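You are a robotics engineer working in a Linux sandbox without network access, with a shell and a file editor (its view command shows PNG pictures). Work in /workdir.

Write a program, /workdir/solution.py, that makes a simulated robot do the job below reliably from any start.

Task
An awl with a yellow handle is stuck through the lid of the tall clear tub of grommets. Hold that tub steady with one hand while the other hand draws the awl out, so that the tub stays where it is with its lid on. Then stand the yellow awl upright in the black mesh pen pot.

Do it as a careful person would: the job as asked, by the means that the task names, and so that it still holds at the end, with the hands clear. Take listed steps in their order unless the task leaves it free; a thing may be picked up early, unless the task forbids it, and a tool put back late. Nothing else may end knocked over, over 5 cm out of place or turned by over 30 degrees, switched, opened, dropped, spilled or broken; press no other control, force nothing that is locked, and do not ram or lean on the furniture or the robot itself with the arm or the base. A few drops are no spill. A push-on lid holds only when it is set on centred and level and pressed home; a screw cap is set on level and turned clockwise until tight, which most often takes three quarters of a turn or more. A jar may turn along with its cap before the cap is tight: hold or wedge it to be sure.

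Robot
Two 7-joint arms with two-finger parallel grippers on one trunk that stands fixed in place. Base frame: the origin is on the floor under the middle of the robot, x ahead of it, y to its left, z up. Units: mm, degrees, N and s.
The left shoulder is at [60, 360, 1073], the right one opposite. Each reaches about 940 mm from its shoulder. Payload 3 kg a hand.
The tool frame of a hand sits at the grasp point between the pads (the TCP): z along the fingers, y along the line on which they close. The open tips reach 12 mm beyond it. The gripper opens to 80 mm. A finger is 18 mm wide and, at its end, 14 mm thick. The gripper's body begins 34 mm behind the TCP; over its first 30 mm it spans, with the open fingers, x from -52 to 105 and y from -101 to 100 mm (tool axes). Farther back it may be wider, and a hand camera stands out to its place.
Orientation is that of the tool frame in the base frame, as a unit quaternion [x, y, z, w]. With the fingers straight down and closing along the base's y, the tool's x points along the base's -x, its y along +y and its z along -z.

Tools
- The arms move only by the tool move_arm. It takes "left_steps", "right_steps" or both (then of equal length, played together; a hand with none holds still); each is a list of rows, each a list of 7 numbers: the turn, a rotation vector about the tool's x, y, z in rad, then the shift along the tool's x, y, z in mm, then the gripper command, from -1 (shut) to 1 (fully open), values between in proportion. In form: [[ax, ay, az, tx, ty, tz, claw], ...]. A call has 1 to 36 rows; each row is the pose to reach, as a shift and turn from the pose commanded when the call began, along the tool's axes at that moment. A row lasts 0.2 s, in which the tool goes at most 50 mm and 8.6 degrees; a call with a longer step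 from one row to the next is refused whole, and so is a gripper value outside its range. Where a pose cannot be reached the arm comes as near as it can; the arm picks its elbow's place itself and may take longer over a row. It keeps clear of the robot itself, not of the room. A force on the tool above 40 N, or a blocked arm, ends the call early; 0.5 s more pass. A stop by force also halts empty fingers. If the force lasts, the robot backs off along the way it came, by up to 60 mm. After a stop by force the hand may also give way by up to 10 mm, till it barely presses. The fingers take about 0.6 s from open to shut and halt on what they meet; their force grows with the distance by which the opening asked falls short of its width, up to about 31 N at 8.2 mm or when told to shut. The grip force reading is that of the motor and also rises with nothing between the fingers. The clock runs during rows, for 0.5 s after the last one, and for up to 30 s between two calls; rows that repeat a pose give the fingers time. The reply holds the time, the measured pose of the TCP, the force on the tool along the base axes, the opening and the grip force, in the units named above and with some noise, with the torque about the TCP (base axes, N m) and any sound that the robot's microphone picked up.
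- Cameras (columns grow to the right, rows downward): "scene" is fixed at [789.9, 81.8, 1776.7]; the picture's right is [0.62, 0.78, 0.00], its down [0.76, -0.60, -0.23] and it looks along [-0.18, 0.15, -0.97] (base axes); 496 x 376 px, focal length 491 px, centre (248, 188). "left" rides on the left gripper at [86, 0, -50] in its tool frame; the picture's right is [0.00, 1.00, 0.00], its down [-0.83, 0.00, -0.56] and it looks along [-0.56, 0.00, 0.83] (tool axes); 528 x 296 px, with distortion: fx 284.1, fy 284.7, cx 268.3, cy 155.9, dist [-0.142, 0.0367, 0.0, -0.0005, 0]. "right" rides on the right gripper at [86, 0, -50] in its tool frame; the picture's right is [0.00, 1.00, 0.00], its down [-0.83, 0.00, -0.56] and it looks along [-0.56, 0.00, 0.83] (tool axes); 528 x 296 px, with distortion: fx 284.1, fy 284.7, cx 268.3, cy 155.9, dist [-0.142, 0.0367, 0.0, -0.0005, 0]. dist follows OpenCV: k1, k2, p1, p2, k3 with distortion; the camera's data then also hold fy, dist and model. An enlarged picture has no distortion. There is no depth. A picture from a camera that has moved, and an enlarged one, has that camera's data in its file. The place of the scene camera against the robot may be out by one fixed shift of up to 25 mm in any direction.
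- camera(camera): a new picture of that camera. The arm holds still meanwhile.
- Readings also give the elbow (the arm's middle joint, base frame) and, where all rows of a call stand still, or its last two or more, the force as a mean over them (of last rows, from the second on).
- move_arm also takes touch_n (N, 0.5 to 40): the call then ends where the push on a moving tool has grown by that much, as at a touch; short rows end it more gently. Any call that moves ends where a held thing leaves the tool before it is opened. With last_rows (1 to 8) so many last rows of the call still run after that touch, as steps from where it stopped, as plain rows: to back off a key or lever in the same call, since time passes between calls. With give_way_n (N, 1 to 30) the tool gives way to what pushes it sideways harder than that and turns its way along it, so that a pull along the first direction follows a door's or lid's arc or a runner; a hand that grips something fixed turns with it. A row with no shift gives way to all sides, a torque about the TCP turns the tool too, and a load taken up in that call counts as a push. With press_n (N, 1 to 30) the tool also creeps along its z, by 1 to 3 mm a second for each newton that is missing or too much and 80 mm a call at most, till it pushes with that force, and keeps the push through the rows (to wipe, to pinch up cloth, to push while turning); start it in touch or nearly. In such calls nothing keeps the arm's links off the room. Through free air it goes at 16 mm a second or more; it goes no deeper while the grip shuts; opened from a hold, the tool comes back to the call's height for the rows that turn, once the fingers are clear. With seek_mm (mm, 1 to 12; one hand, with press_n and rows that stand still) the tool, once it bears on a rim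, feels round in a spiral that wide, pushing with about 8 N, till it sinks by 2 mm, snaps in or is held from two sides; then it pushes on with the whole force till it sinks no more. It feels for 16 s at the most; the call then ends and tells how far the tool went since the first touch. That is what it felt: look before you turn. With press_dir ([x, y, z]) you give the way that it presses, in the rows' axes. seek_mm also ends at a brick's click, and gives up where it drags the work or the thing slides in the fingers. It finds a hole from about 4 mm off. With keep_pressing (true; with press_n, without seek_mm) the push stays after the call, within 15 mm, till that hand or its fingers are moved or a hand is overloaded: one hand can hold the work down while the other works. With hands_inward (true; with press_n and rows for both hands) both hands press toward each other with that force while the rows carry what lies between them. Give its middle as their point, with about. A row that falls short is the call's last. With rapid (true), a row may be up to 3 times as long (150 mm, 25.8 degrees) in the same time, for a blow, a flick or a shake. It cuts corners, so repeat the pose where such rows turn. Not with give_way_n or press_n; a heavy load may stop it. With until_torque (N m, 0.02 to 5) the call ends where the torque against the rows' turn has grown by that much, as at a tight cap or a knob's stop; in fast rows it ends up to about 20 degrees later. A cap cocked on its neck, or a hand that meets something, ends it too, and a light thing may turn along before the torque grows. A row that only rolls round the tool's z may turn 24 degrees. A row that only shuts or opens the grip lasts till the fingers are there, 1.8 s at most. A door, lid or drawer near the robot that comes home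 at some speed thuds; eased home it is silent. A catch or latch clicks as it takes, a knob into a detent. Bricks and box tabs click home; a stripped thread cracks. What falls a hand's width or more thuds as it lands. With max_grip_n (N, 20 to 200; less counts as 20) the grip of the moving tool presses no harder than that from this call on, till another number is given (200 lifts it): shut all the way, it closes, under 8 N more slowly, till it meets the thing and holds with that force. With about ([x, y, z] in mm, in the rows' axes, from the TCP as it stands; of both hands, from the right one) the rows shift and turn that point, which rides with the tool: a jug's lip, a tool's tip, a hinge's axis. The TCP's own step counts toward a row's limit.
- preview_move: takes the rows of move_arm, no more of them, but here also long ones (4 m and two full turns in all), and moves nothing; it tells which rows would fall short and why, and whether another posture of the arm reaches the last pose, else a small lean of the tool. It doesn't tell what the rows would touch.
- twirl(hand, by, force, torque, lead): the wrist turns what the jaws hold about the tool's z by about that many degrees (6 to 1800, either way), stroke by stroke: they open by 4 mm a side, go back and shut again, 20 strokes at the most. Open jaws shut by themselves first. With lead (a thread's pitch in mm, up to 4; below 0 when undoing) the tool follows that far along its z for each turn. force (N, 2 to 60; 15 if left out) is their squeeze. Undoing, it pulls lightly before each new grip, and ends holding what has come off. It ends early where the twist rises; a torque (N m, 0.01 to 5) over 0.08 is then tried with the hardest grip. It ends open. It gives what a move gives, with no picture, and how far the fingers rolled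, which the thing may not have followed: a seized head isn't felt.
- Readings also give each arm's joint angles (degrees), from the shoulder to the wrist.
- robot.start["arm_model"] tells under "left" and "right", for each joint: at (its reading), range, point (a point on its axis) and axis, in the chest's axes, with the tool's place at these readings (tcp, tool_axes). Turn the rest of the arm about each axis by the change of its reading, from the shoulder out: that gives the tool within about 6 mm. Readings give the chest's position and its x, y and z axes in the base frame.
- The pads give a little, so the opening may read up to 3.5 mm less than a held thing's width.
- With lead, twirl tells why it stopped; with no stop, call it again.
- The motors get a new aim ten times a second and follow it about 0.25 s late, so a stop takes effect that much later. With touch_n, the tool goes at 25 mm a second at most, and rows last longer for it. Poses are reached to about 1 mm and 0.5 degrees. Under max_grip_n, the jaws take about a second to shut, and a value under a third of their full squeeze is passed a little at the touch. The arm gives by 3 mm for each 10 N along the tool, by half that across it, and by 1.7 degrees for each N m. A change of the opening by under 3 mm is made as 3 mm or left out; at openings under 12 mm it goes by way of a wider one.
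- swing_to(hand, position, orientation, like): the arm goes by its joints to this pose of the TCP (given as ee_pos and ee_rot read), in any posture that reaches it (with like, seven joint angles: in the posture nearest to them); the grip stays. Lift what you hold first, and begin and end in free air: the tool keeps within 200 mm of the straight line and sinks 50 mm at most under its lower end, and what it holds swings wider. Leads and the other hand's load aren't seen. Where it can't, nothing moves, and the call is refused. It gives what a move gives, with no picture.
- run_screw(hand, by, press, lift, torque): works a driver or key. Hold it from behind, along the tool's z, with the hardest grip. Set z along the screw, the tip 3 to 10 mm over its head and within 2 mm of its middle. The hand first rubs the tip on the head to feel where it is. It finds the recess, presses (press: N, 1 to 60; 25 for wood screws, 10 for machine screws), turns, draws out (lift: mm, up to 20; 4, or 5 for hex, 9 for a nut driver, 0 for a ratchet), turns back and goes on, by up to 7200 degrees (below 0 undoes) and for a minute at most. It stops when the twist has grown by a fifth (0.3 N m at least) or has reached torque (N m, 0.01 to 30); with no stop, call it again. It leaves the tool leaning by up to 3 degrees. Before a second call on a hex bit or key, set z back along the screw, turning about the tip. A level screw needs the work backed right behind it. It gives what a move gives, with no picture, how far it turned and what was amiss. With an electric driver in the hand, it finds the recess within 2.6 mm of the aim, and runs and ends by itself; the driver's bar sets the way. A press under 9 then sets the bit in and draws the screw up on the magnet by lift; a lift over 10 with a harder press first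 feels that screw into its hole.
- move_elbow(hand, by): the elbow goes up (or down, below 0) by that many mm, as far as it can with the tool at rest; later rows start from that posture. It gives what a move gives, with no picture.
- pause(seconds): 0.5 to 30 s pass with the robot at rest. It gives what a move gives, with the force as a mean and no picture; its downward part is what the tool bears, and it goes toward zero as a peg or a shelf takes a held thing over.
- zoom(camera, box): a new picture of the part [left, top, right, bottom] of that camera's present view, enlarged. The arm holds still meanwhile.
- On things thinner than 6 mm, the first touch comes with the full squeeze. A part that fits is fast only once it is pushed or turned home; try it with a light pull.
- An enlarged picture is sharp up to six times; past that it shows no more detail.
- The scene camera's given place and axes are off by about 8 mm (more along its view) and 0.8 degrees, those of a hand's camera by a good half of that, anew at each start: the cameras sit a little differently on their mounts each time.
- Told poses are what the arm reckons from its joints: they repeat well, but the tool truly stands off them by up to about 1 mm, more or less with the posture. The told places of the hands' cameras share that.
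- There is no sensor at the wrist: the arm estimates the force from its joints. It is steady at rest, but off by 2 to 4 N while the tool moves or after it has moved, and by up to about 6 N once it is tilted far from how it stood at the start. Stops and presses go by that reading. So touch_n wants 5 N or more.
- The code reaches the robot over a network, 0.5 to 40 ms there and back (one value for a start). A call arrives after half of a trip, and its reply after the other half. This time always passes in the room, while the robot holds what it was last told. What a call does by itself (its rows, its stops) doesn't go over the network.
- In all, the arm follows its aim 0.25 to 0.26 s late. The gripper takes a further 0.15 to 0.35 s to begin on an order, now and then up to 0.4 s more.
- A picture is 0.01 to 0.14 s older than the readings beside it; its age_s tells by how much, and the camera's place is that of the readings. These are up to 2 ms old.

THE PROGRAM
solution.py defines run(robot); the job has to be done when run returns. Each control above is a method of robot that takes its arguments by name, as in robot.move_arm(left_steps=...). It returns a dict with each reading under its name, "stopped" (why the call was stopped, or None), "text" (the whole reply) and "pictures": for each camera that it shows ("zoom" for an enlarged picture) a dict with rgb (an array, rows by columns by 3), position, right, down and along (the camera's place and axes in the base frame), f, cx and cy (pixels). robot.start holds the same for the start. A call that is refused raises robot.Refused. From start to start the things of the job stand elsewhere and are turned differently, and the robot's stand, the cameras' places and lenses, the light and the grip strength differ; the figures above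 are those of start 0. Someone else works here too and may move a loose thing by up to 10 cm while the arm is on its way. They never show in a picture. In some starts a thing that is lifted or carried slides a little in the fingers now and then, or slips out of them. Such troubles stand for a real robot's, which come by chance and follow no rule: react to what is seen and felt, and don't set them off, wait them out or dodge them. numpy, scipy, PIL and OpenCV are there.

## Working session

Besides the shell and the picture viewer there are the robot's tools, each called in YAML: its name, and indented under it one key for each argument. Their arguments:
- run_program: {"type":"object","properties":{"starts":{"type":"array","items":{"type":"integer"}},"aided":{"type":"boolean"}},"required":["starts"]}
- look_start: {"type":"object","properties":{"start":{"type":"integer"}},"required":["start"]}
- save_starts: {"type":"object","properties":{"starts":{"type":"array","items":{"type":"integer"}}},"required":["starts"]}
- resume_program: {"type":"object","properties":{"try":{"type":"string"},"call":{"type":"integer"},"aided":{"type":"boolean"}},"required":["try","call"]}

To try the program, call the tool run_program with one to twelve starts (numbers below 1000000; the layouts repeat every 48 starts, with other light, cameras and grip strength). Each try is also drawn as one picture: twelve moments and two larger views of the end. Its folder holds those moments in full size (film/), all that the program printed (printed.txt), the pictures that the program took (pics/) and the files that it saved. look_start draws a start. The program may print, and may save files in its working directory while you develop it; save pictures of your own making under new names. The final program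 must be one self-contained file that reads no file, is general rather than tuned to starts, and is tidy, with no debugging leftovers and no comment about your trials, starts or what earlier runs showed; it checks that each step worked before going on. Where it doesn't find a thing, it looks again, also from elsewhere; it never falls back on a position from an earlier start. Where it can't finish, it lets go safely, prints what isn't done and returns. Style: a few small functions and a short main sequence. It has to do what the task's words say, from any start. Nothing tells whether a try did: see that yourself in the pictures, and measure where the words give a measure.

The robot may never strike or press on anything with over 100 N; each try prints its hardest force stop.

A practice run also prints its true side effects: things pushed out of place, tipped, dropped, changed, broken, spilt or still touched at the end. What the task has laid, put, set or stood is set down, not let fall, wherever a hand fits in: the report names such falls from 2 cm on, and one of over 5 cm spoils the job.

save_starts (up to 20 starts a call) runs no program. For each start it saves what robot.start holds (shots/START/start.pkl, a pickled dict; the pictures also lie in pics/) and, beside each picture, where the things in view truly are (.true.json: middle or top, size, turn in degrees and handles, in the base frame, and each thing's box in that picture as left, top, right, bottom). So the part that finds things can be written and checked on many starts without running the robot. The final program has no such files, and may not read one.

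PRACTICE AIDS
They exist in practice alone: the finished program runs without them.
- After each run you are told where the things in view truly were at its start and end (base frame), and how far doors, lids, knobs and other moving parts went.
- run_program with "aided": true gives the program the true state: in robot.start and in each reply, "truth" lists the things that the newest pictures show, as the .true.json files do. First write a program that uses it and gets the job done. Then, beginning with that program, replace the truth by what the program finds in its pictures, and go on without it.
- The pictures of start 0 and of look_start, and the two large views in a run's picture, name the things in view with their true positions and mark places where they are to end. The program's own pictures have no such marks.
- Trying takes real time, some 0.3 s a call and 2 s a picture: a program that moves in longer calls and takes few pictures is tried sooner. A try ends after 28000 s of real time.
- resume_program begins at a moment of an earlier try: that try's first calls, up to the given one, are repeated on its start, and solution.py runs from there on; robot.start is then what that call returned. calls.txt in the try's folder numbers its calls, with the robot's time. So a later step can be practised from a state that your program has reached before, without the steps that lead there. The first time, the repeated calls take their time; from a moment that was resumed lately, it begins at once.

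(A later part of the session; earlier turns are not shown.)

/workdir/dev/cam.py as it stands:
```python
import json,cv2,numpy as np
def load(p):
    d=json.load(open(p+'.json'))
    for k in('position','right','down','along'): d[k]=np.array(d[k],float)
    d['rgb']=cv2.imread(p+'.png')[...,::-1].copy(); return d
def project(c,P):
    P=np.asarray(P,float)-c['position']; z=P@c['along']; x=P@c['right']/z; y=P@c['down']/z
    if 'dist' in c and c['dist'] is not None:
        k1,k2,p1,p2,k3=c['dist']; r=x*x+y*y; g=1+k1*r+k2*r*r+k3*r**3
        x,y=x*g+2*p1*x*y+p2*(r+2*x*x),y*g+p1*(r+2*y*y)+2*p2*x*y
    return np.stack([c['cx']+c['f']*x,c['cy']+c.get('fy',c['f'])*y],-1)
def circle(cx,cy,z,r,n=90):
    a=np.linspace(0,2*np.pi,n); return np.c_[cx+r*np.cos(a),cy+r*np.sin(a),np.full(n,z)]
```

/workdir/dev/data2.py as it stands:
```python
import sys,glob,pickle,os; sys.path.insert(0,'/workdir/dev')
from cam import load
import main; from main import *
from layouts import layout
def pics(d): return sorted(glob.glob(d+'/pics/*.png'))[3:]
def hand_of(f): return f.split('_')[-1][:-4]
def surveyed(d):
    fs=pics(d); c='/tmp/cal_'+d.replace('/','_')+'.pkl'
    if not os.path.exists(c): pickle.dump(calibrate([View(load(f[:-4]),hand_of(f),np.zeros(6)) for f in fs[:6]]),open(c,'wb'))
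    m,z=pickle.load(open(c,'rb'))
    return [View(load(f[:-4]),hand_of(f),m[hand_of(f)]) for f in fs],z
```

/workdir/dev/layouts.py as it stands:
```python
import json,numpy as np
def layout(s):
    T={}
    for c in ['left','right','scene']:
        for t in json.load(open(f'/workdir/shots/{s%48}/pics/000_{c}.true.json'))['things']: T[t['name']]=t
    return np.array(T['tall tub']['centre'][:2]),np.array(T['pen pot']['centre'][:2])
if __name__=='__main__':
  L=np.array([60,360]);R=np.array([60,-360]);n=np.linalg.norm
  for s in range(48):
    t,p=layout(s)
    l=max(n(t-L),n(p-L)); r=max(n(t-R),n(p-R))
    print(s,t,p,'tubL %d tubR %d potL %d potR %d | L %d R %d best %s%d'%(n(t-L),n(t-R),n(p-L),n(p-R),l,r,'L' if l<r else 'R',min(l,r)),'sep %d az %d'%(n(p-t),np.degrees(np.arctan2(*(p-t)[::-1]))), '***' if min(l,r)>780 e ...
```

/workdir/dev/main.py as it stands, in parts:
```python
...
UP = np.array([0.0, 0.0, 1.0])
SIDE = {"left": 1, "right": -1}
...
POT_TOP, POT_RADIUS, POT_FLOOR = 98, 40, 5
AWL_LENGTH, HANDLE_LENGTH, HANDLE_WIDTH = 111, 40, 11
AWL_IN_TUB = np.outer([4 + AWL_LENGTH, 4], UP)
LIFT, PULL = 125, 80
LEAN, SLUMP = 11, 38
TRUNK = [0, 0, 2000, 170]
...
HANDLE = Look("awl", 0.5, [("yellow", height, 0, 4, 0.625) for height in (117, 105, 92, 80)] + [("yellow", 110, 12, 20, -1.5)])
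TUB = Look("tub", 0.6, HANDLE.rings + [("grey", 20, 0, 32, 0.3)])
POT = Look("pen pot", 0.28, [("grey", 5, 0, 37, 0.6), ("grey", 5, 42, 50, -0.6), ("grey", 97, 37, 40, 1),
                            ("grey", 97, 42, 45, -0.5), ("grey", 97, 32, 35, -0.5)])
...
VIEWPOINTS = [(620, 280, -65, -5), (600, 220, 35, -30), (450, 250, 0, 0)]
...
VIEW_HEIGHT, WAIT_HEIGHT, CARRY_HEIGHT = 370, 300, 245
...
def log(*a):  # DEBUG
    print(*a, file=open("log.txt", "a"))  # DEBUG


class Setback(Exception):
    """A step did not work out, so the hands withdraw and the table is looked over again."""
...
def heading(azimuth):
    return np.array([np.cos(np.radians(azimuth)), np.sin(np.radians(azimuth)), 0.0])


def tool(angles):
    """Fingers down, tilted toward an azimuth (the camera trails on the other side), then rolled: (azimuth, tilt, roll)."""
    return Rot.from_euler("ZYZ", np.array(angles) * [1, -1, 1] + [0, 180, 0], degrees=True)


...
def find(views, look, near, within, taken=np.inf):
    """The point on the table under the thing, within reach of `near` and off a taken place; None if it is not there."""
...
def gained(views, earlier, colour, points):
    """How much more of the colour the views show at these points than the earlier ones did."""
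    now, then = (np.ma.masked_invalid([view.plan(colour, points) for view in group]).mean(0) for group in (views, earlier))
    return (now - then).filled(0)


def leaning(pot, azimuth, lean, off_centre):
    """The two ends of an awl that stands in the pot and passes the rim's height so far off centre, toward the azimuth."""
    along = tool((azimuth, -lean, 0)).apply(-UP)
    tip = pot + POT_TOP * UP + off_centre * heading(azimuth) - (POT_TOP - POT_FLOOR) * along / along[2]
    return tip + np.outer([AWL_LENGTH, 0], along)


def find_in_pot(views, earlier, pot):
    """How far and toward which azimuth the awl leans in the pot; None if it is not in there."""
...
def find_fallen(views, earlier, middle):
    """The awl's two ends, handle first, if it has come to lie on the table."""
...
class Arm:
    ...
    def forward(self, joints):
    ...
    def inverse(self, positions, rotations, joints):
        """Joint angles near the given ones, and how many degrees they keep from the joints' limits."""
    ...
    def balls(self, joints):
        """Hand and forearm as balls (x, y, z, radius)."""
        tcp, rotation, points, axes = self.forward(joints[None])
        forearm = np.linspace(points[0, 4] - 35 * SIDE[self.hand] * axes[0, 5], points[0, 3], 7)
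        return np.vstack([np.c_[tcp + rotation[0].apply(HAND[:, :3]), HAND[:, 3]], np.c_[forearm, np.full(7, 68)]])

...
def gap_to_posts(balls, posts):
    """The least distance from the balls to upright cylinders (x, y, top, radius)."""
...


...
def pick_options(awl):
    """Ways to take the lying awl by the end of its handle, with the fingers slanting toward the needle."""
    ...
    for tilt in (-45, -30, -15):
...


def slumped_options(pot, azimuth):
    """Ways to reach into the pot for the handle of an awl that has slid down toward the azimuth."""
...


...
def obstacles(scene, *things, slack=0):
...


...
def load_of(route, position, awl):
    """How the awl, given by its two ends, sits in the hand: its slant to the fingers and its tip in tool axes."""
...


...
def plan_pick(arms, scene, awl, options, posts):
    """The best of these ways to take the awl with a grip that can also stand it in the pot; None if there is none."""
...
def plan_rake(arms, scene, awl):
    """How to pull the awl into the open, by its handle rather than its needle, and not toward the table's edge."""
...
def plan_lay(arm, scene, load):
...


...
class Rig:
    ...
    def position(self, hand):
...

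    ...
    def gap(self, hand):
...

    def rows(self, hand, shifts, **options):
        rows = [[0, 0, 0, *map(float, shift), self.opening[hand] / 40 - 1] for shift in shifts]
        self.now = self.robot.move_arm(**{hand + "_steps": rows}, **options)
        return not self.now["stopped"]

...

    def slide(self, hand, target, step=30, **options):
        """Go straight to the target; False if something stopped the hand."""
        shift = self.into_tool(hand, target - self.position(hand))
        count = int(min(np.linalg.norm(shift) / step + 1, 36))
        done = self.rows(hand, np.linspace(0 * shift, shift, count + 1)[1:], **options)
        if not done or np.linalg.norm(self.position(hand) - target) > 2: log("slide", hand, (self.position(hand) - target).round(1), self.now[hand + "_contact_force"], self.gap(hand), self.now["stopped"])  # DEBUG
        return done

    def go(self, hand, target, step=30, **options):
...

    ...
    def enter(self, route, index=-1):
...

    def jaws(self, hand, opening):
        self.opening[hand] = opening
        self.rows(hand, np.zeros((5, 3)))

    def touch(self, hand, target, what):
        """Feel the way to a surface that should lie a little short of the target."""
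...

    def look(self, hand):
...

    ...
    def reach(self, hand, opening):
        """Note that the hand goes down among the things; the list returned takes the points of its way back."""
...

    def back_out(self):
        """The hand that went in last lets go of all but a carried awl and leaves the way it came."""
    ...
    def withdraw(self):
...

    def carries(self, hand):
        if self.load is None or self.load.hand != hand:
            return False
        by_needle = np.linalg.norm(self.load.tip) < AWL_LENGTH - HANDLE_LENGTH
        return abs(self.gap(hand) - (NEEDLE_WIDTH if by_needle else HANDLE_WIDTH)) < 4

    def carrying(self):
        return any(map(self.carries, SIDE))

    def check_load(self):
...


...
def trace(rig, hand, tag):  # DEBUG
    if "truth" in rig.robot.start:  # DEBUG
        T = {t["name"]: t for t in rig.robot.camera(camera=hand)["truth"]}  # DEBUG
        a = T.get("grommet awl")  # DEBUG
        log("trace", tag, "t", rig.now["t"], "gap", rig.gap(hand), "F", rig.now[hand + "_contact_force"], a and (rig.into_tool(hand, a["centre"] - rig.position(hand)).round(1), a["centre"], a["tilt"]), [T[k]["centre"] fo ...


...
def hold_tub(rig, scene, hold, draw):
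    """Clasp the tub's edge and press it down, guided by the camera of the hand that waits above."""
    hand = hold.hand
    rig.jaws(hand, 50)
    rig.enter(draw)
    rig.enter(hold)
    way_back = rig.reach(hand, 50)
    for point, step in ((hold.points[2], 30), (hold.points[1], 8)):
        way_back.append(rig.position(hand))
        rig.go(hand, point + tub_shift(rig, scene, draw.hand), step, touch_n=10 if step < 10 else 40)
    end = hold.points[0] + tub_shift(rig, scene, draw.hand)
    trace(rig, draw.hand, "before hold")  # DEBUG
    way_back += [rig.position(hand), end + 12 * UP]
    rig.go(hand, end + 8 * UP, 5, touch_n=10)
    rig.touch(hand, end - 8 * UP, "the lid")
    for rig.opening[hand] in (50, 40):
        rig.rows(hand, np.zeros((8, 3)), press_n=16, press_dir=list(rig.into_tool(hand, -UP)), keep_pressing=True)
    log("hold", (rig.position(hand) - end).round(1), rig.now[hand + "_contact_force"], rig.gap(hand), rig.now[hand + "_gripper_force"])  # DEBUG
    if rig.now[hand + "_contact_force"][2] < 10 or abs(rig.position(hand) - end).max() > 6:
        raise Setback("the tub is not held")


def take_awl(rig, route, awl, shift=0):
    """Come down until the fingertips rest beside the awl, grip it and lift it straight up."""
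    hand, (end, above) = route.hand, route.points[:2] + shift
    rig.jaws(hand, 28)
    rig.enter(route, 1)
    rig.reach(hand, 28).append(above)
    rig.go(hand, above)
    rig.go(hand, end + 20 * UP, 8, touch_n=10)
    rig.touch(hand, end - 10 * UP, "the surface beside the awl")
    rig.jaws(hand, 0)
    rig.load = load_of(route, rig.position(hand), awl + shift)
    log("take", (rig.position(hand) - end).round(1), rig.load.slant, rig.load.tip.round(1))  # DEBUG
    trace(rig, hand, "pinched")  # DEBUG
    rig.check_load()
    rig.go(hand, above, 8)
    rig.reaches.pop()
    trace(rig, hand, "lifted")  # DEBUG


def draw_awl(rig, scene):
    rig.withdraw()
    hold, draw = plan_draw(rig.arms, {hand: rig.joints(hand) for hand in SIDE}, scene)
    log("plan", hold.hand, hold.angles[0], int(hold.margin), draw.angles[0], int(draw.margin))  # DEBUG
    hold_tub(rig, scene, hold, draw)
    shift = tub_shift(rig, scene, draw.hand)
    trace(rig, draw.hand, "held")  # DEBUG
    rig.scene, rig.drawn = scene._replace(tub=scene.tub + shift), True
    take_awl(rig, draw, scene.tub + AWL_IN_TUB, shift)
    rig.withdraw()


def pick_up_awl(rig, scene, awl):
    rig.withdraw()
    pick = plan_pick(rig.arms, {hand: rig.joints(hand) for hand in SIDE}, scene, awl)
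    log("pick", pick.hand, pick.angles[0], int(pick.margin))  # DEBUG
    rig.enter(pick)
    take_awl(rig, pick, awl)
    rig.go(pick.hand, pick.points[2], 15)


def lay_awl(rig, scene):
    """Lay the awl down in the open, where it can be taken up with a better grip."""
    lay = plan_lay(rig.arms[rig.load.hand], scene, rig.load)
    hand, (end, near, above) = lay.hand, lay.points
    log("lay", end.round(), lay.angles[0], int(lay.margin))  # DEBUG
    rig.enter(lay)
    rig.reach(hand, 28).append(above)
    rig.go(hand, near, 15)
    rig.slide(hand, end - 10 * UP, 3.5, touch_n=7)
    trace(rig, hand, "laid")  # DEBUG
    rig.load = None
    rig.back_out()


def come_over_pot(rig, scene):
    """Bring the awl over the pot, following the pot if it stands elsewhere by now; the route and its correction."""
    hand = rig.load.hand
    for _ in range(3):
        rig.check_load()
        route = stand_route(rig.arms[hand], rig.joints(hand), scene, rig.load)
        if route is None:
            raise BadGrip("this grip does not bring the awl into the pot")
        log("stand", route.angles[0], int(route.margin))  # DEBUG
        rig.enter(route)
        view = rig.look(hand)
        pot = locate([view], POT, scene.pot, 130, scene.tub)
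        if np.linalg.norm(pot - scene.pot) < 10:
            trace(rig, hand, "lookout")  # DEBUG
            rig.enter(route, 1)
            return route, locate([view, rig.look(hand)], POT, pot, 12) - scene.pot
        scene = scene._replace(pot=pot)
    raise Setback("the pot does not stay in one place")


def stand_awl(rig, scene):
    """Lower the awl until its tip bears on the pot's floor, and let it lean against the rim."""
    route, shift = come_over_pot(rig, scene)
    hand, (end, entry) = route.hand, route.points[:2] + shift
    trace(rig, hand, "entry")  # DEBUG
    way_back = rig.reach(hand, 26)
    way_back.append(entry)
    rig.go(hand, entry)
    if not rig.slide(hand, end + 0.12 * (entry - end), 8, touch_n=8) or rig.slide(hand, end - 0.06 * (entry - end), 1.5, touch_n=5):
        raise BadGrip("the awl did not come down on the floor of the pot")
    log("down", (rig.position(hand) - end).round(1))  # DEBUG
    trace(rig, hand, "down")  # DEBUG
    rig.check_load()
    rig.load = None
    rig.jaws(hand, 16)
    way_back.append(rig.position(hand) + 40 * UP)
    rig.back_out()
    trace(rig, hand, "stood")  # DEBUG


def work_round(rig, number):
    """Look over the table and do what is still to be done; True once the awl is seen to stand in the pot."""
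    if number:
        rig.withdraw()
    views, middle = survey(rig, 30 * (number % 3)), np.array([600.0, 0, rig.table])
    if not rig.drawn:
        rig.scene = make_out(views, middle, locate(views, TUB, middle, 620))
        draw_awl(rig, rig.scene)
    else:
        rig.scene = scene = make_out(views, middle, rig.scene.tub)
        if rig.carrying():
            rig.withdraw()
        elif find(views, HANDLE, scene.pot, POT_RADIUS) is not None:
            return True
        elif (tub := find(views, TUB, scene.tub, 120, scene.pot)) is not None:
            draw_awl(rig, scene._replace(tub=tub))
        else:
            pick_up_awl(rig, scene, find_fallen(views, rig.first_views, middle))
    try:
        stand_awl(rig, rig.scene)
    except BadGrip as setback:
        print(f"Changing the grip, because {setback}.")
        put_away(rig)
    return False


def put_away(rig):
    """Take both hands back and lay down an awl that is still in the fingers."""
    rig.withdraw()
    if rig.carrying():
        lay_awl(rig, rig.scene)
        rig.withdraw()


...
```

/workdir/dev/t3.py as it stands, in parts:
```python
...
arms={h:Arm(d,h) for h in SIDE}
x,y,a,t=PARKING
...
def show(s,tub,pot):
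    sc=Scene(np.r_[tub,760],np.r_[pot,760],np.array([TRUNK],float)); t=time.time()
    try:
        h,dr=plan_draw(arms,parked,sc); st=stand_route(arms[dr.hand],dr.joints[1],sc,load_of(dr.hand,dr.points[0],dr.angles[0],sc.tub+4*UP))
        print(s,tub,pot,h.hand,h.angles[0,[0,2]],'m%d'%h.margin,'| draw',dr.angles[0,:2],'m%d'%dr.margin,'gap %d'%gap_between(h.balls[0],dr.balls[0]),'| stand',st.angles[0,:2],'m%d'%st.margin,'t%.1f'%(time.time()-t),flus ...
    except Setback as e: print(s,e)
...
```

```bash
cd /workdir; cat > /tmp/ed1.py <<'EOF'
import re
s=open('dev/main.py').read()
def rep(a,b,n=1):
    global s
    assert s.count(a)>=1,a
    s=s.replace(a,b) if n==0 else s.replace(a,b,n)
def between(a,b,new):
    global s
    i=s.index(a); j=s.index(b,i); s=s[:i]+new+s[j:]

between('    def rows(self, hand, shifts','    def slide(self','''    def rows(self, hand, shifts, turns=None, **options):
        turns = np.zeros_like(shifts) if turns is None else turns.as_rotvec()
        rows = np.c_[turns, shifts, np.full(len(shifts), self.opening[hand] / 40 - 1)]
        self.now = self.robot.move_arm(**{hand + "_steps": rows.tolist()}, **options)
        return not self.now["stopped"]

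    def into_tool(self, hand):
        return Rot.from_quat(self.now[hand + "_ee_rot"]).inv()

    def pressing(self, hand, force):
        return {"press_n": force, "press_dir": list(self.into_tool(hand).apply(-UP))}

''')
rep('shift = self.into_tool(hand, target - self.position(hand))','shift = self.into_tool(hand).apply(target - self.position(hand))')
rep('rig.into_tool(hand, a["centre"] - rig.position(hand))','rig.into_tool(hand).apply(a["centre"] - rig.position(hand))')
rep('press_n=16, press_dir=list(rig.into_tool(hand, -UP)), keep_pressing=True','keep_pressing=True, **rig.pressing(hand, 16)')
rep('''    def jaws(self, hand, opening):''','''    def carry(self, route, index=-1):
        """Bring the awl to this pose of the route gently and in a straight line."""
        hand, point, joints = route.hand, route.points[index], route.joints[index]
        count = 2 + int(max(np.linalg.norm(point - self.position(hand)) / 20, abs(joints - self.joints(hand)).sum() / 7))
        points = np.linspace(self.position(hand), point, count)
        turns = self.arms[hand].forward(np.linspace(self.joints(hand), joints, count))[1]
        for part in (slice(first, first + 24) for first in range(1, count, 24)):
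            self.rows(hand, self.into_tool(hand).apply(points[part] - self.position(hand)), self.into_tool(hand) * turns[part])
            self.check_load()
        log("carry", count, (self.position(hand) - point).round(1), round(np.degrees((self.into_tool(hand) * turns[-1]).magnitude()), 1), (self.joints(hand) - joints).round())  # DEBUG
        if np.linalg.norm(self.position(hand) - point) > 5 or (self.into_tool(hand) * turns[-1]).magnitude() > 0.03:
            self.enter(route, index)

    def jaws(self, hand, opening):''')
between('    def carries(self, hand):','    def carrying(self)','''    def carries(self, hand):
        return self.load is not None and self.load.hand == hand and abs(self.gap(hand) - HANDLE_WIDTH) < 4

''')
between('def take_awl(','def draw_awl(','''def come_down(rig, route, opening, shift=0, feel=True):
    """Come straight down to the route's end, where the fingertips feel for the surface beside the awl."""
    hand, (end, above) = route.hand, route.points[:2] + shift
    rig.jaws(hand, opening)
    rig.enter(route, 1)
    rig.reach(hand, opening).append(above)
    rig.go(hand, above)
    rig.go(hand, end + 20 * feel * UP, 8, touch_n=10)
    if feel:
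        rig.touch(hand, end - 10 * UP, "the surface beside the awl")


def take_awl(rig, route, awl):
    """Grip the awl and lift it straight up."""
    hand = route.hand
    rig.jaws(hand, 0)
    rig.load = load_of(route, rig.position(hand), awl)
    log("take", (rig.position(hand) - route.points[0]).round(1), rig.load.slant, rig.load.tip.round(1))  # DEBUG
    trace(rig, hand, "pinched")  # DEBUG
    rig.check_load()
    rig.go(hand, rig.position(hand) + LIFT * UP, 8)
    rig.reaches.pop()
    trace(rig, hand, "lifted")  # DEBUG


''')
rep('''    take_awl(rig, draw, scene.tub + AWL_IN_TUB, shift)
''','''    come_down(rig, draw, 28, shift)
    take_awl(rig, draw, rig.scene.tub + AWL_IN_TUB)
''')
between('def pick_up_awl(','def come_over_pot(','''def pick_up_awl(rig, scene, awl):
    """Take the awl up from the table; where it lies too badly for that, pull it into the open first."""
    rig.withdraw()
    pick = plan_pick(rig.arms, scene, awl, list(pick_options(awl)), obstacles(scene, "tub", "pot"))
    route = pick or plan_rake(rig.arms, scene, awl)
    log("pick" if pick else "rake", route.hand, route.points[0].round(), route.angles[0], int(route.margin))  # DEBUG
    rig.enter(route, 2)
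    come_down(rig, route, 28 if pick else 0)
    if pick:
        take_awl(rig, route, awl)
    else:
        pull = route.points[3] - route.points[0]
        rig.reaches[-1][2][0] += pull
        rig.slide(route.hand, rig.position(route.hand) + pull, 5, **rig.pressing(route.hand, 5))


def take_from_pot(rig, scene, azimuth):
    """Take out the awl, which has slid down in the pot, so that it can be stood up anew."""
    rig.withdraw()
    awl = leaning(scene.pot, azimuth, SLUMP, POT_RADIUS - 4)
    route = plan_pick(rig.arms, scene, awl, list(slumped_options(scene.pot, azimuth)), obstacles(scene, "tub"))
    if route is None:
        raise Setback("no hand gets at the awl that has slid down in the pot")
    log("slumped", route.hand, route.points[0].round(), route.angles[0], int(route.margin))  # DEBUG
    rig.enter(route, 2)
    come_down(rig, route, 22, feel=False)
    take_awl(rig, route, awl)


def lay_awl(rig, scene):
    """Lay the awl down in the open, where it can be taken up with a better grip."""
    lay = plan_lay(rig.arms[rig.load.hand], scene, rig.load)
    hand, (end, near, above) = lay.hand, lay.points
    log("lay", end.round(), lay.angles[0], int(lay.margin))  # DEBUG
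    rig.carry(lay)
    rig.reach(hand, 28).append(above)
    rig.go(hand, end + 40 * UP, 15)
    rig.slide(hand, end - 10 * UP, 2.5, touch_n=7)
    trace(rig, hand, "laid")  # DEBUG
    rig.load = None
    rig.back_out()


''')
rep('''        rig.enter(route)
        view = rig.look(hand)''','''        rig.carry(route)
        view = rig.look(hand)''')
rep('''            rig.enter(route, 1)
            return route''','''            rig.carry(route, 1)
            return route''')
rep('way_back = rig.reach(hand, 26)','way_back = rig.reach(hand, 20)')
between('        elif find(views, HANDLE, scene.pot','def put_away','''        elif (in_pot := find_in_pot(views, rig.first_views, scene.pot)) is not None:
            if in_pot[0] <= 20:
                return True
            take_from_pot(rig, scene, in_pot[1])
        elif (tub := find(views, TUB, scene.tub, 120, scene.pot)) is not None:
            draw_awl(rig, scene._replace(tub=tub))
        else:
            pick_up_awl(rig, scene, find_fallen(views, rig.first_views, middle))
    if rig.carrying():
        try:
            stand_awl(rig, rig.scene)
        except BadGrip as setback:
            print(f"Changing the grip, because {setback}.")
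            put_away(rig)
    return False


''')
open('dev/main.py','w').write(s)
t=open('dev/t3.py').read()
t=t.replace("load_of(dr.hand,dr.points[0],dr.angles[0],sc.tub+4*UP)","load_of(dr,dr.points[0],sc.tub+AWL_IN_TUB)")
open('dev/t3.py','w').write(t)
EOF
python3 /tmp/ed1.py; cd /tmp; time python3 /workdir/dev/t3.py
```

```text
0 [650.  28.] [829. 380.] right [ 95. 135.] m79 | draw [270.   0.] m80 gap 9 | stand [330.  11.] m81 t5.5
1 [ 694. -200.] [570.  78.] left [-95. -45.] m66 | draw [75.  0.] m80 gap 9 | stand [120. -11.] m68 t5.2
2 [ 650. -386.] [ 481. -137.] left [ -75. -135.] m24 | draw [90.  0.] m67 gap 6 | stand [120.  11.] m23 t4.0
3 [ 497. -100.] [652. 155.] right [110.  45.] m60 | draw [255.   0.] m61 gap 6 | stand [300. -11.] m86 t6.0
4 [600.  31.] [577. 228.] right [100. 135.] m79 | draw [270.   0.] m80 gap 9 | stand [270. -11.] m49 t5.7
5 [600. -35.] [451.  42.] right [105. 135.] m78 | draw [300.   0.] m86 gap 6 | stand [270. -11.] m23 t6.1
6 [ 650. -263.] [ 486. -176.] left [-95. -45.] m66 | draw [75.  0.] m69 gap 9 | stand [105. -11.] m22 t4.9
7 [ 667. -200.] [777.  66.] left [ -75. -135.] m63 | draw [90.  0.] m77 gap 6 | stand [60. 11.] m57 t5.2
8 [ 700. -110.] [629. 297.] left [-100. -135.] m79 | draw [45. 15.] m81 gap 6 | stand [45. 26.] m37 t5.4
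9 [ 700. -324.] [646. -60.] left [-30. 135.] m41 | draw [135.   0.] m68 gap 8 | stand [150.  11.] m53 t4.7
10 [ 600. -264.] [ 673. -139.] left [ -70. -135.] m32 | draw [90.  0.] m48 gap 7 | stand [90. 11.] m43 t5.4
11 [ 596. -200.] [715. -58.] right [110. 135.] m79 | draw [315.   0.] m49 gap 7 | stand [300.  11.] m78 t6.1
12 [ 700. -215.] [525. 228.] left [ -85. -135.] m81 | draw [75.  0.] m79 gap 7 | stand [120.  11.] m56 t5.1
13 [700.  27.] [831. 226.] right [ 85. 135.] m80 | draw [285.   0.] m82 gap 7 | stand [315.  11.] m80 t5.5
14 [ 600. -215.] [522.   6.] left [-110.  -45.] m32 | draw [60.  0.] m53 gap 9 | stand [75. 11.] m42 t5.7
15 [ 544. -200.] [575. -55.] right [100.  45.] m66 | draw [240.   0.] m66 gap 5 | stand [225. -11.] m43 t5.8
16 [ 600. -224.] [620.  29.] left [ -65. -135.] m32 | draw [90.  0.] m52 gap 7 | stand [90. 11.] m75 t5.3
17 [600.   3.] [563. 335.] right [105. 135.] m78 | draw [270.   0.] m80 gap 8 | stand [285. -11.] m37 t5.6
18 [650.  10.] [673. 199.] right [ 95. 135.] m79 | draw [270.   0.] m80 gap 9 | stand [285. -11.] m70 t5.8
19 [ 549. -100.] [578. 386.] right [110. 135.] m75 | draw [270.   0.] m79 gap 6 | stand [345. -11.] m40 t5.7
20 [ 650. -204.] [499. -46.] left [-105.  -45.] m67 | draw [60.  0.] m75 gap 8 | stand [ 90. -11.] m50 t6.0
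21 [ 650. -261.] [539. -96.] left [-105.  -45.] m33 | draw [60.  0.] m70 gap 8 | stand [ 90. -11.] m54 t5.0
22 [650.  -8.] [741. 163.] right [ 95. 135.] m79 | draw [270.   0.] m80 gap 9 | stand [300. -11.] m36 t5.9
23 [ 650. -279.] [504. -93.] left [-105. -135.] m52 | draw [60.  0.] m69 gap 6 | stand [ 90. -11.] m42 t4.7
24 [600. -92.] [479. 222.] right [105. 135.] m77 | draw [270.   0.] m81 gap 8 | stand [225.  11.] m21 t5.9
25 [ 561. -100.] [573.  92.] right [110. 135.] m77 | draw [270.   0.] m82 gap 6 | stand [270. -11.] m67 t5.9
26 [650. -76.] [659. 405.] right [ 95. 135.] m78 | draw [255.   0.] m78 gap 6 | stand [315. -11.] m76 t6.5
27 [ 609. -150.] [796. 135.] right [110. 135.] m78 | draw [270.   0.] m78 gap 6 | stand [315.  11.] m82 t5.8
28 [650.  22.] [508. 255.] right [ 95. 135.] m79 | draw [270.   0.] m80 gap 9 | stand [270. -11.] m22 t6.0
29 [700. -43.] [563.  98.] right [ 95. 135.] m72 | draw [300.   0.] m71 gap 7 | stand [255. -11.] m51 t8.8
30 [650. -55.] [588. 412.] right [ 95. 135.] m78 | draw [270.   0.] m81 gap 9 | stand [270. -11.] m41 t5.6
31 [ 648. -150.] [556. 235.] left [-100. -135.] m79 | draw [60.  0.] m82 gap 7 | stand [90. 11.] m71 t5.9
32 [600. -38.] [651. 384.] right [105. 135.] m78 | draw [270.   0.] m81 gap 8 | stand [345. -11.] m70 t5.7
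33 [ 785. -150.] [775. 359.] right [ 90. 135.] m73 | draw [300.  45.] m58 gap 6 | stand [315.  34.] m60 t5.9
34 [650. -40.] [568. 152.] right [ 95. 135.] m78 | draw [270.   0.] m80 gap 9 | stand [255. -11.] m56 t5.9
35 [ 563. -100.] [460. 136.] right [110. 135.] m77 | draw [270.   0.] m82 gap 6 | stand [255. -11.] m21 t6.2
36 [650. -57.] [497.  35.] right [ 95. 135.] m78 | draw [285.   0.] m83 gap 5 | stand [240. -11.] m54 t6.0
37 [ 601. -100.] [620. 279.] right [105. 135.] m77 | draw [270.   0.] m81 gap 8 | stand [270. -11.] m63 t5.9
38 [ 700. -128.] [693. 159.] left [-15. 135.] m45 | draw [150.   0.] m68 gap 8 | stand [105.  11.] m19 t5.6
39 [ 681. -200.] [593. 321.] left [ -90. -135.] m80 | draw [75.  0.] m80 gap 6 | stand [60. 11.] m21 t4.9
40 [ 600. -108.] [674. 231.] right [105. 135.] m77 | draw [270.   0.] m82 gap 8 | stand [315. -11.] m86 t6.0
41 [ 691. -200.] [588. 240.] left [ -90. -135.] m80 | draw [75.  0.] m80 gap 6 | stand [90. 11.] m57 t5.2
42 [600. -53.] [584. 340.] right [105. 135.] m78 | draw [270.   0.] m81 gap 8 | stand [285. -11.] m45 t6.0
43 [ 498. -150.] [384. 325.] left [-110. -135.] m70 | draw [45.  0.] m23 gap 7 | stand [120.  11.] m47 t5.9
44 [600.  30.] [594. 484.] right [100. 135.] m79 | draw [270.   0.] m80 gap 9 | stand [345. -11.] m52 t5.9
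45 [700. -30.] [615. 211.] right [ 95. 135.] m79 | draw [300.   0.] m78 gap 7 | stand [270. -11.] m67 t6.7
46 [ 650. -103.] [728. 411.] right [110. 135.] m77 | draw [315.   0.] m77 gap 7 | stand [ 30. -11.] m65 t6.0
47 [ 501. -200.] [526.  90.] right [110.  45.] m65 | draw [255.   0.] m62 gap 6 | stand [255. -11.] m51 t6.3
real	4m35.252s
user	4m34.598s
sys	0m0.676s
```

```bash
cd /workdir; cat > dev/t10.py <<'EOF'
import sys; sys.path.insert(0,'/workdir/dev')
from data2 import *
main.log=lambda *a: print('   ',*a)
for d in sys.argv[1:]:
    v,z=surveyed(d)
    if len(v)<12: continue
    s=int(d.split('start')[-1]); tub,pot=layout(s)
    print(d,len(v))
    p=find(v[-6:],POT,np.r_[pot,z],40)
    if p is not None: print('   ->',find_in_pot(v[-6:],v[:6],p))
EOF
cd /tmp; python3 /workdir/dev/t10.py /workdir/runs/032_* /workdir/runs/026_* /workdir/runs/027_* 2>&1 | grep -v "find pen"
```

```text
/workdir/runs/032_start32 57
    in pot (29, 208) [0.37 0.42 0.42 0.43 0.36]
   -> (29, 208)
/workdir/runs/032_start34 68
    in pot (13, 200) [0.01 0.01 0.01 0.   0.  ]
   -> None
/workdir/runs/032_start35 68
    in pot (6, 32) [0.02 0.02 0.02 0.02 0.01]
   -> None
/workdir/runs/032_start36 68
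    in pot (6, 308) [0.05 0.04 0.04 0.03 0.01]
   -> None
/workdir/runs/032_start37 49
    in pot (20, 320) [0.63 0.65 0.68 0.58 0.35]
   -> (20, 320)
/workdir/runs/032_start38 49
    in pot (38, 84) [0.29 0.35 0.43 0.56 0.61]
   -> (38, 84)
/workdir/runs/026_start14 54
    in pot (29, 68) [0.02 0.03 0.02 0.03 0.02]
   -> None
/workdir/runs/026_start21 54
    in pot (13, 116) [0.04 0.05 0.03 0.03 0.02]
   -> None
/workdir/runs/026_start24 26
    in pot (6, 300) [0.69 0.68 0.69 0.53 0.3 ]
   -> (6, 300)
/workdir/runs/026_start25 26
    in pot (20, 272) [0.6  0.62 0.63 0.56 0.38]
   -> (20, 272)
/workdir/runs/026_start26 26
    in pot (20, 304) [0.56 0.62 0.66 0.5  0.3 ]
   -> (20, 304)
/workdir/runs/026_start27 26
    in pot (13, 260) [0.61 0.63 0.62 0.49 0.27]
   -> (13, 260)
/workdir/runs/026_start28 26
    in pot (13, 272) [0.52 0.56 0.55 0.46 0.28]
   -> (13, 272)
/workdir/runs/026_start29 26
    in pot (20, 256) [0.52 0.53 0.54 0.48 0.3 ]
   -> (20, 256)
/workdir/runs/026_start3 26
    in pot (20, 308) [0.54 0.54 0.55 0.46 0.27]
   -> (20, 308)
/workdir/runs/026_start30 26
    in pot (29, 276) [0.29 0.32 0.41 0.44 0.33]
   -> (29, 276)
/workdir/runs/026_start31 26
    in pot (13, 252) [0.58 0.59 0.56 0.39 0.22]
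   -> (13, 252)
/workdir/runs/026_start8 26
    in pot (20, 224) [0.49 0.53 0.54 0.5  0.32]
   -> (20, 224)
/workdir/runs/027_start11 30
    in pot (20, 244) [0.51 0.54 0.54 0.48 0.33]
   -> (20, 244)
/workdir/runs/027_start14 30
    in pot (13, 260) [0.54 0.55 0.55 0.47 0.33]
   -> (13, 260)
/workdir/runs/027_start21 30
    in pot (29, 92) [0.47 0.48 0.51 0.51 0.35]
   -> (29, 92)
/workdir/runs/027_start32 30
    in pot (20, 336) [0.68 0.68 0.7  0.58 0.37]
   -> (20, 336)
```

```bash
cd /workdir; ls runs/032_start32 runs/026_start30; cat runs/026_start30/printed.txt | head -20; cat > dev/t11.py <<'EOF'
import sys; sys.path.insert(0,'/workdir/dev')
from data2 import *
main.log=lambda *a: None
rows=[]
for d in sys.argv[1:]:
    v,z=surveyed(d); s=int(d.split('start')[-1]); tub,pot=layout(s)
    p=find(v[-6:],POT,np.r_[pot,z],40); row=[]
    for w in v[-6:]:
        c=w.picture; ray=(p+80*UP-w.position)@w.axes; x,y=ray[:2]/ray[2]; r2=x*x+y*y; g=1+r2*(c['dist'][0]+r2*c['dist'][1])
        u,vv=c['cx']+c['f']*x*g,c['cy']+c['fy']*y*g
        im=cv2.getRectSubPix(c['rgb'],(110,110),(float(u),float(vv))) if ray[2]>0 and r2<2 else np.zeros((110,110,3),np.uint8)
        row.append(cv2.resize(im,(250,250),interpolation=cv2.INTER_CUBIC))
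    rows.append(np.hstack(row))
cv2.imwrite('/tmp/a.png',np.vstack(rows)[...,::-1])
EOF
cd /tmp; python3 /workdir/dev/t11.py /workdir/runs/032_start32 /workdir/runs/032_start38 /workdir/runs/026_start30 /workdir/runs/027_start21 /workdir/runs/026_start24
```

```text
runs/026_start30:
calls.txt
film
film.png
log.txt
pics
printed.txt
solution.py

runs/032_start32:
calls.txt
film
film.png
log.txt
pics
printed.txt
solution.py
Done: the awl stands in the pen pot.
```

View /tmp/a.png

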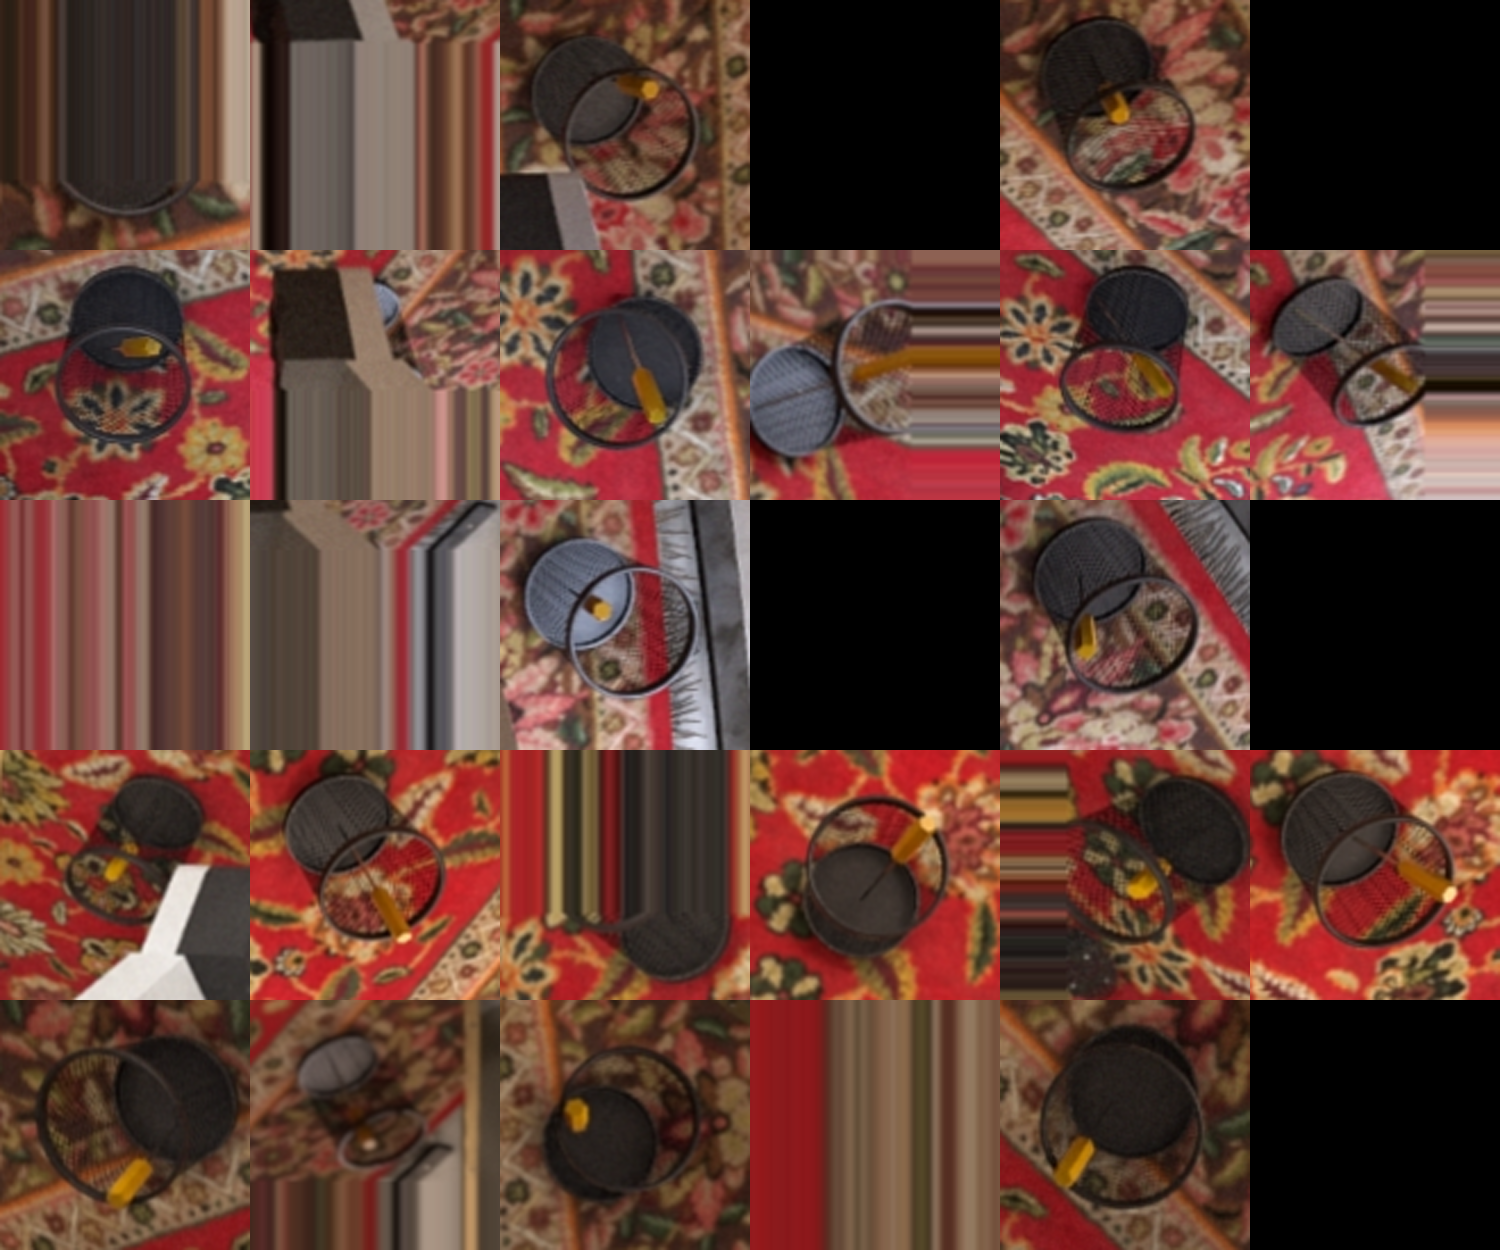

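```bash
cd /workdir; cat > dev/t10.py <<'EOF'
import sys; sys.path.insert(0,'/workdir/dev')
from data2 import *
main.log=lambda *a: None
for d in sys.argv[1:]:
    v,z=surveyed(d)
    if len(v)<12: continue
    s=int(d.split('start')[-1]); tub,pot=layout(s)
    p=find(v[-6:],POT,np.r_[pot,z],40)
    if p is None: continue
    out=[]
    poses = list(itertools.product((6, 13, 20, 29, SLUMP), range(0, 360, 3)))
    ends=np.array([leaning(p, a, l, POT_RADIUS - 7 + 3 * (l == SLUMP)) for l,a in poses])
    for dist,w in (([2,6,10,14,18,22,26,30,34],[1/9]*9),([-14,-10,1,5,9,13,20,28,36],[-.25,-.25]+[1/7]*7),([-12,1,5,9,20,32],[-.4]+[1/5]*5)):
        pts=ends[:,:1]+(ends[:,1:]-ends[:,:1])*np.array(dist)[:,None]/AWL_LENGTH
        sc=gained(v[-6:],v[:6],'yellow',pts)@np.array(w)
        out.append(sc.reshape(5,-1).max(1).round(2))
    if out[0].max()>0.1: print(d[-12:],*out)
EOF
cd /tmp; python3 /workdir/dev/t10.py /workdir/runs/032_* /workdir/runs/026_* /workdir/runs/027_* 2>&1 | grep -v "find pen"
```

```text
/032_start32 [0.41 0.43 0.42 0.45 0.37] [0.34 0.29 0.28 0.31 0.33] [0.38 0.32 0.32 0.36 0.34]
/032_start37 [0.64 0.65 0.67 0.63 0.41] [0.6  0.65 0.71 0.62 0.26] [0.61 0.65 0.71 0.66 0.33]
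/032_start38 [0.29 0.33 0.41 0.54 0.61] [0.26 0.28 0.32 0.44 0.57] [0.25 0.25 0.29 0.42 0.57]
/026_start24 [0.69 0.67 0.68 0.58 0.35] [0.59 0.62 0.63 0.5  0.25] [0.6  0.61 0.62 0.56 0.33]
/026_start25 [0.61 0.62 0.64 0.6  0.42] [0.56 0.59 0.55 0.46 0.24] [0.55 0.58 0.57 0.53 0.29]
/026_start26 [0.56 0.6  0.64 0.54 0.35] [0.51 0.58 0.61 0.55 0.35] [0.51 0.55 0.58 0.57 0.42]
/026_start27 [0.62 0.62 0.63 0.55 0.31] [0.62 0.62 0.62 0.47 0.27] [0.62 0.6  0.61 0.54 0.34]
/026_start28 [0.54 0.56 0.55 0.5  0.33] [0.47 0.51 0.52 0.47 0.26] [0.51 0.52 0.52 0.5  0.34]
/026_start29 [0.53 0.53 0.55 0.52 0.34] [0.54 0.54 0.54 0.42 0.21] [0.53 0.54 0.53 0.47 0.26]
s/026_start3 [0.54 0.54 0.56 0.51 0.32] [0.57 0.55 0.57 0.47 0.25] [0.55 0.54 0.56 0.52 0.32]
/026_start30 [0.33 0.35 0.42 0.46 0.34] [0.32 0.26 0.32 0.42 0.35] [0.37 0.29 0.35 0.42 0.34]
/026_start31 [0.59 0.59 0.57 0.44 0.26] [0.55 0.58 0.56 0.44 0.22] [0.58 0.59 0.57 0.46 0.26]
s/026_start8 [0.5  0.53 0.53 0.53 0.36] [0.42 0.45 0.51 0.47 0.38] [0.44 0.48 0.51 0.5  0.42]
/027_start11 [0.52 0.54 0.55 0.52 0.37] [0.45 0.45 0.46 0.41 0.28] [0.48 0.47 0.49 0.46 0.35]
/027_start14 [0.55 0.56 0.56 0.51 0.36] [0.48 0.39 0.37 0.33 0.24] [0.52 0.42 0.41 0.4  0.3 ]
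/027_start21 [0.45 0.47 0.49 0.54 0.38] [0.4  0.41 0.44 0.47 0.28] [0.36 0.39 0.41 0.49 0.35]
/027_start32 [0.67 0.67 0.69 0.64 0.41] [0.61 0.68 0.71 0.58 0.27] [0.59 0.67 0.71 0.63 0.33]
```

```bash
cd /workdir; cat > dev/t12.py <<'EOF'
import sys; sys.path.insert(0,'/workdir/dev')
from t3 import *
def cam(hand,x,y,az,tilt):
    R=tool((az*SIDE[hand],tilt,0)); p=np.array([x,y*SIDE[hand],760+VIEW_HEIGHT])
    j,room=arms[hand].inverse(p,tool([(az*SIDE[hand],tilt,0)]),np.array([[15.0,0,0,110,0,70,0]]))
    return p+R.apply([86,0,-50]),R.apply([[0,1,0],[-.83,0,-.56],[-.56,0,.83]]).T,room[0]
def sees(c,pt):
    r=(pt-c[0])@c[1]; x,y=r[:2]/r[2]; r2=x*x+y*y; g=1+r2*(-.142+r2*.0367)
    return r[2]>0 and r2<2 and y<0.28 and 0<268+284*x*g<528 and 0<156+284*y*g<296
def ev(VP,pr=False):
    cs=[cam(h,x+30,*r) for (x,*r) in VP for h in SIDE]; out=[]
    for s in range(48):
        t,p=layout(s); p=np.r_[p,860]
        v=[(p-c[0])/np.linalg.norm(p-c[0]) for c in cs if all(sees(c,p+35*heading(a)) for a in (0,90,180,270))]
        out.append((len(v),int(max([np.degrees(np.arccos(min(1,a@b))) for a in v for b in v]+[0]))))
    print(VP[-1],[int(c[2]) for c in cs],sorted(out,key=lambda o:o[1])[:14])
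ev(VIEWPOINTS)
for v in [(600,500,-50,-10),(640,520,-70,-15),(620,540,-80,-20),(580,540,-60,-10),(640,560,-90,-10)]: ev(VIEWPOINTS+[v])
EOF
cd /tmp; python3 /workdir/dev/t12.py
```

```text
(450, 250, 0, 0) [53, 53, 53, 53, 19, 19] [(1, 0), (1, 0), (1, 0), (1, 0), (1, 0), (1, 0), (1, 0), (1, 0), (1, 0), (1, 0), (1, 0), (1, 0), (2, 31), (2, 31)]
(600, 500, -50, -10) [53, 53, 53, 53, 19, 19, 52, 52] [(1, 0), (1, 0), (1, 0), (1, 0), (1, 0), (3, 34), (3, 34), (3, 34), (3, 34), (3, 34), (3, 34), (3, 35), (3, 36), (3, 37)]
(640, 520, -70, -15) [53, 53, 53, 53, 19, 19, 60, 60] [(1, 0), (1, 0), (1, 0), (1, 0), (1, 0), (2, 31), (2, 31), (2, 31), (3, 34), (3, 34), (3, 34), (3, 34), (3, 34), (3, 34)]
(620, 540, -80, -20) [53, 53, 53, 53, 19, 19, 53, 53] [(1, 0), (1, 0), (1, 0), (1, 0), (1, 0), (1, 0), (1, 0), (1, 0), (1, 0), (1, 0), (1, 0), (2, 31), (2, 31), (2, 31)]
(580, 540, -60, -10) [53, 53, 53, 53, 19, 19, 48, 48] [(1, 0), (1, 0), (1, 0), (1, 0), (1, 0), (1, 0), (2, 31), (3, 34), (3, 34), (3, 34), (3, 34), (3, 34), (3, 34), (3, 35)]
(640, 560, -90, -10) [53, 53, 53, 53, 19, 19, 58, 58] [(1, 0), (1, 0), (1, 0), (1, 0), (1, 0), (1, 0), (1, 0), (1, 0), (2, 31), (2, 31), (2, 31), (3, 34), (3, 34), (3, 34)]
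```

```bash
cd /workdir; cat > dev/t13.py <<'EOF'
import sys; sys.path.insert(0,'/workdir/dev')
from t3 import *
for azs,dist,tilt,h in [((-55,55),110,0,370),((-70,30),110,0,370),((-70,30),130,5,370),((-75,25),120,0,330)]:
  out=[]
  for s in range(48):
    t,p=layout(s); hand='left' if p[1]>0 else 'right'; spot=np.r_[p[0],abs(p[1]),0]; r=[]
    for az in azs:
        x,y,_=spot-dist*heading(az)
        j,room=arms[hand].inverse(np.array([x,y*SIDE[hand],760+h]),tool([(az*SIDE[hand],tilt,0)]),np.array([[15.0,0,0,110,0,70,0]]))
        r.append((int(room[0]),int(gap_to_posts(arms[hand].balls(j[0]),np.array([TRUNK],float)))))
    out.append((min(a for a,b in r),min(b for a,b in r),s,r))
  print(azs,dist,tilt,h,sorted(out)[:6], sorted(out,key=lambda o:o[1])[:3])
EOF
cd /tmp; python3 /workdir/dev/t13.py
```

```text
(-55, 55) 110 0 370 [(-2, 63, 43, [(-2, 158), (0, 63)]), (-1, 144, 7, [(48, 157), (-1, 144)]), (7, 59, 24, [(7, 131), (17, 59)]), (8, 29, 35, [(8, 98), (23, 29)]), (10, 50, 6, [(10, 117), (22, 50)]), (11, 39, 2, [(11, 102), (26, 39)])] [(13, 8, 5, [(13, 58), (14, 8)]), (8, 29, 35, [(8, 98), (23, 29)]), (16, 34, 36, [(20, 72), (16, 34)])]
(-70, 30) 110 0 370 [(-5, 76, 43, [(0, 167), (-5, 76)]), (10, 62, 24, [(11, 139), (10, 62)]), (11, 22, 35, [(11, 109), (15, 22)]), (11, 84, 28, [(15, 145), (11, 84)]), (13, 49, 6, [(13, 126), (15, 49)]), (14, 34, 2, [(14, 114), (18, 34)])] [(15, -6, 5, [(15, 74), (26, -6)]), (22, 19, 36, [(22, 86), (32, 19)]), (22, 22, 20, [(22, 90), (31, 22)])]
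(-70, 30) 130 5 370 [(-7, 55, 43, [(0, 178), (-7, 55)]), (7, 0, 35, [(7, 121), (13, 0)]), (7, 41, 24, [(8, 150), (7, 41)]), (8, 66, 28, [(13, 154), (8, 66)]), (9, 26, 6, [(9, 137), (12, 26)]), (10, -29, 5, [(10, 83), (25, -29)])] [(10, -29, 5, [(10, 83), (25, -29)]), (7, 0, 35, [(7, 121), (13, 0)]), (17, 0, 36, [(17, 93), (31, 0)])]
(-75, 25) 120 0 330 [(-12, 75, 43, [(-4, 168), (-12, 75)]), (3, 60, 24, [(7, 143), (3, 60)]), (4, 83, 28, [(11, 147), (4, 83)]), (6, 18, 35, [(6, 117), (9, 18)]), (8, 46, 6, [(9, 131), (8, 46)]), (9, 30, 2, [(9, 119), (11, 30)])] [(11, -12, 5, [(11, 81), (19, -12)]), (18, 15, 36, [(18, 92), (25, 15)]), (17, 18, 20, [(17, 96), (24, 18)])]
```

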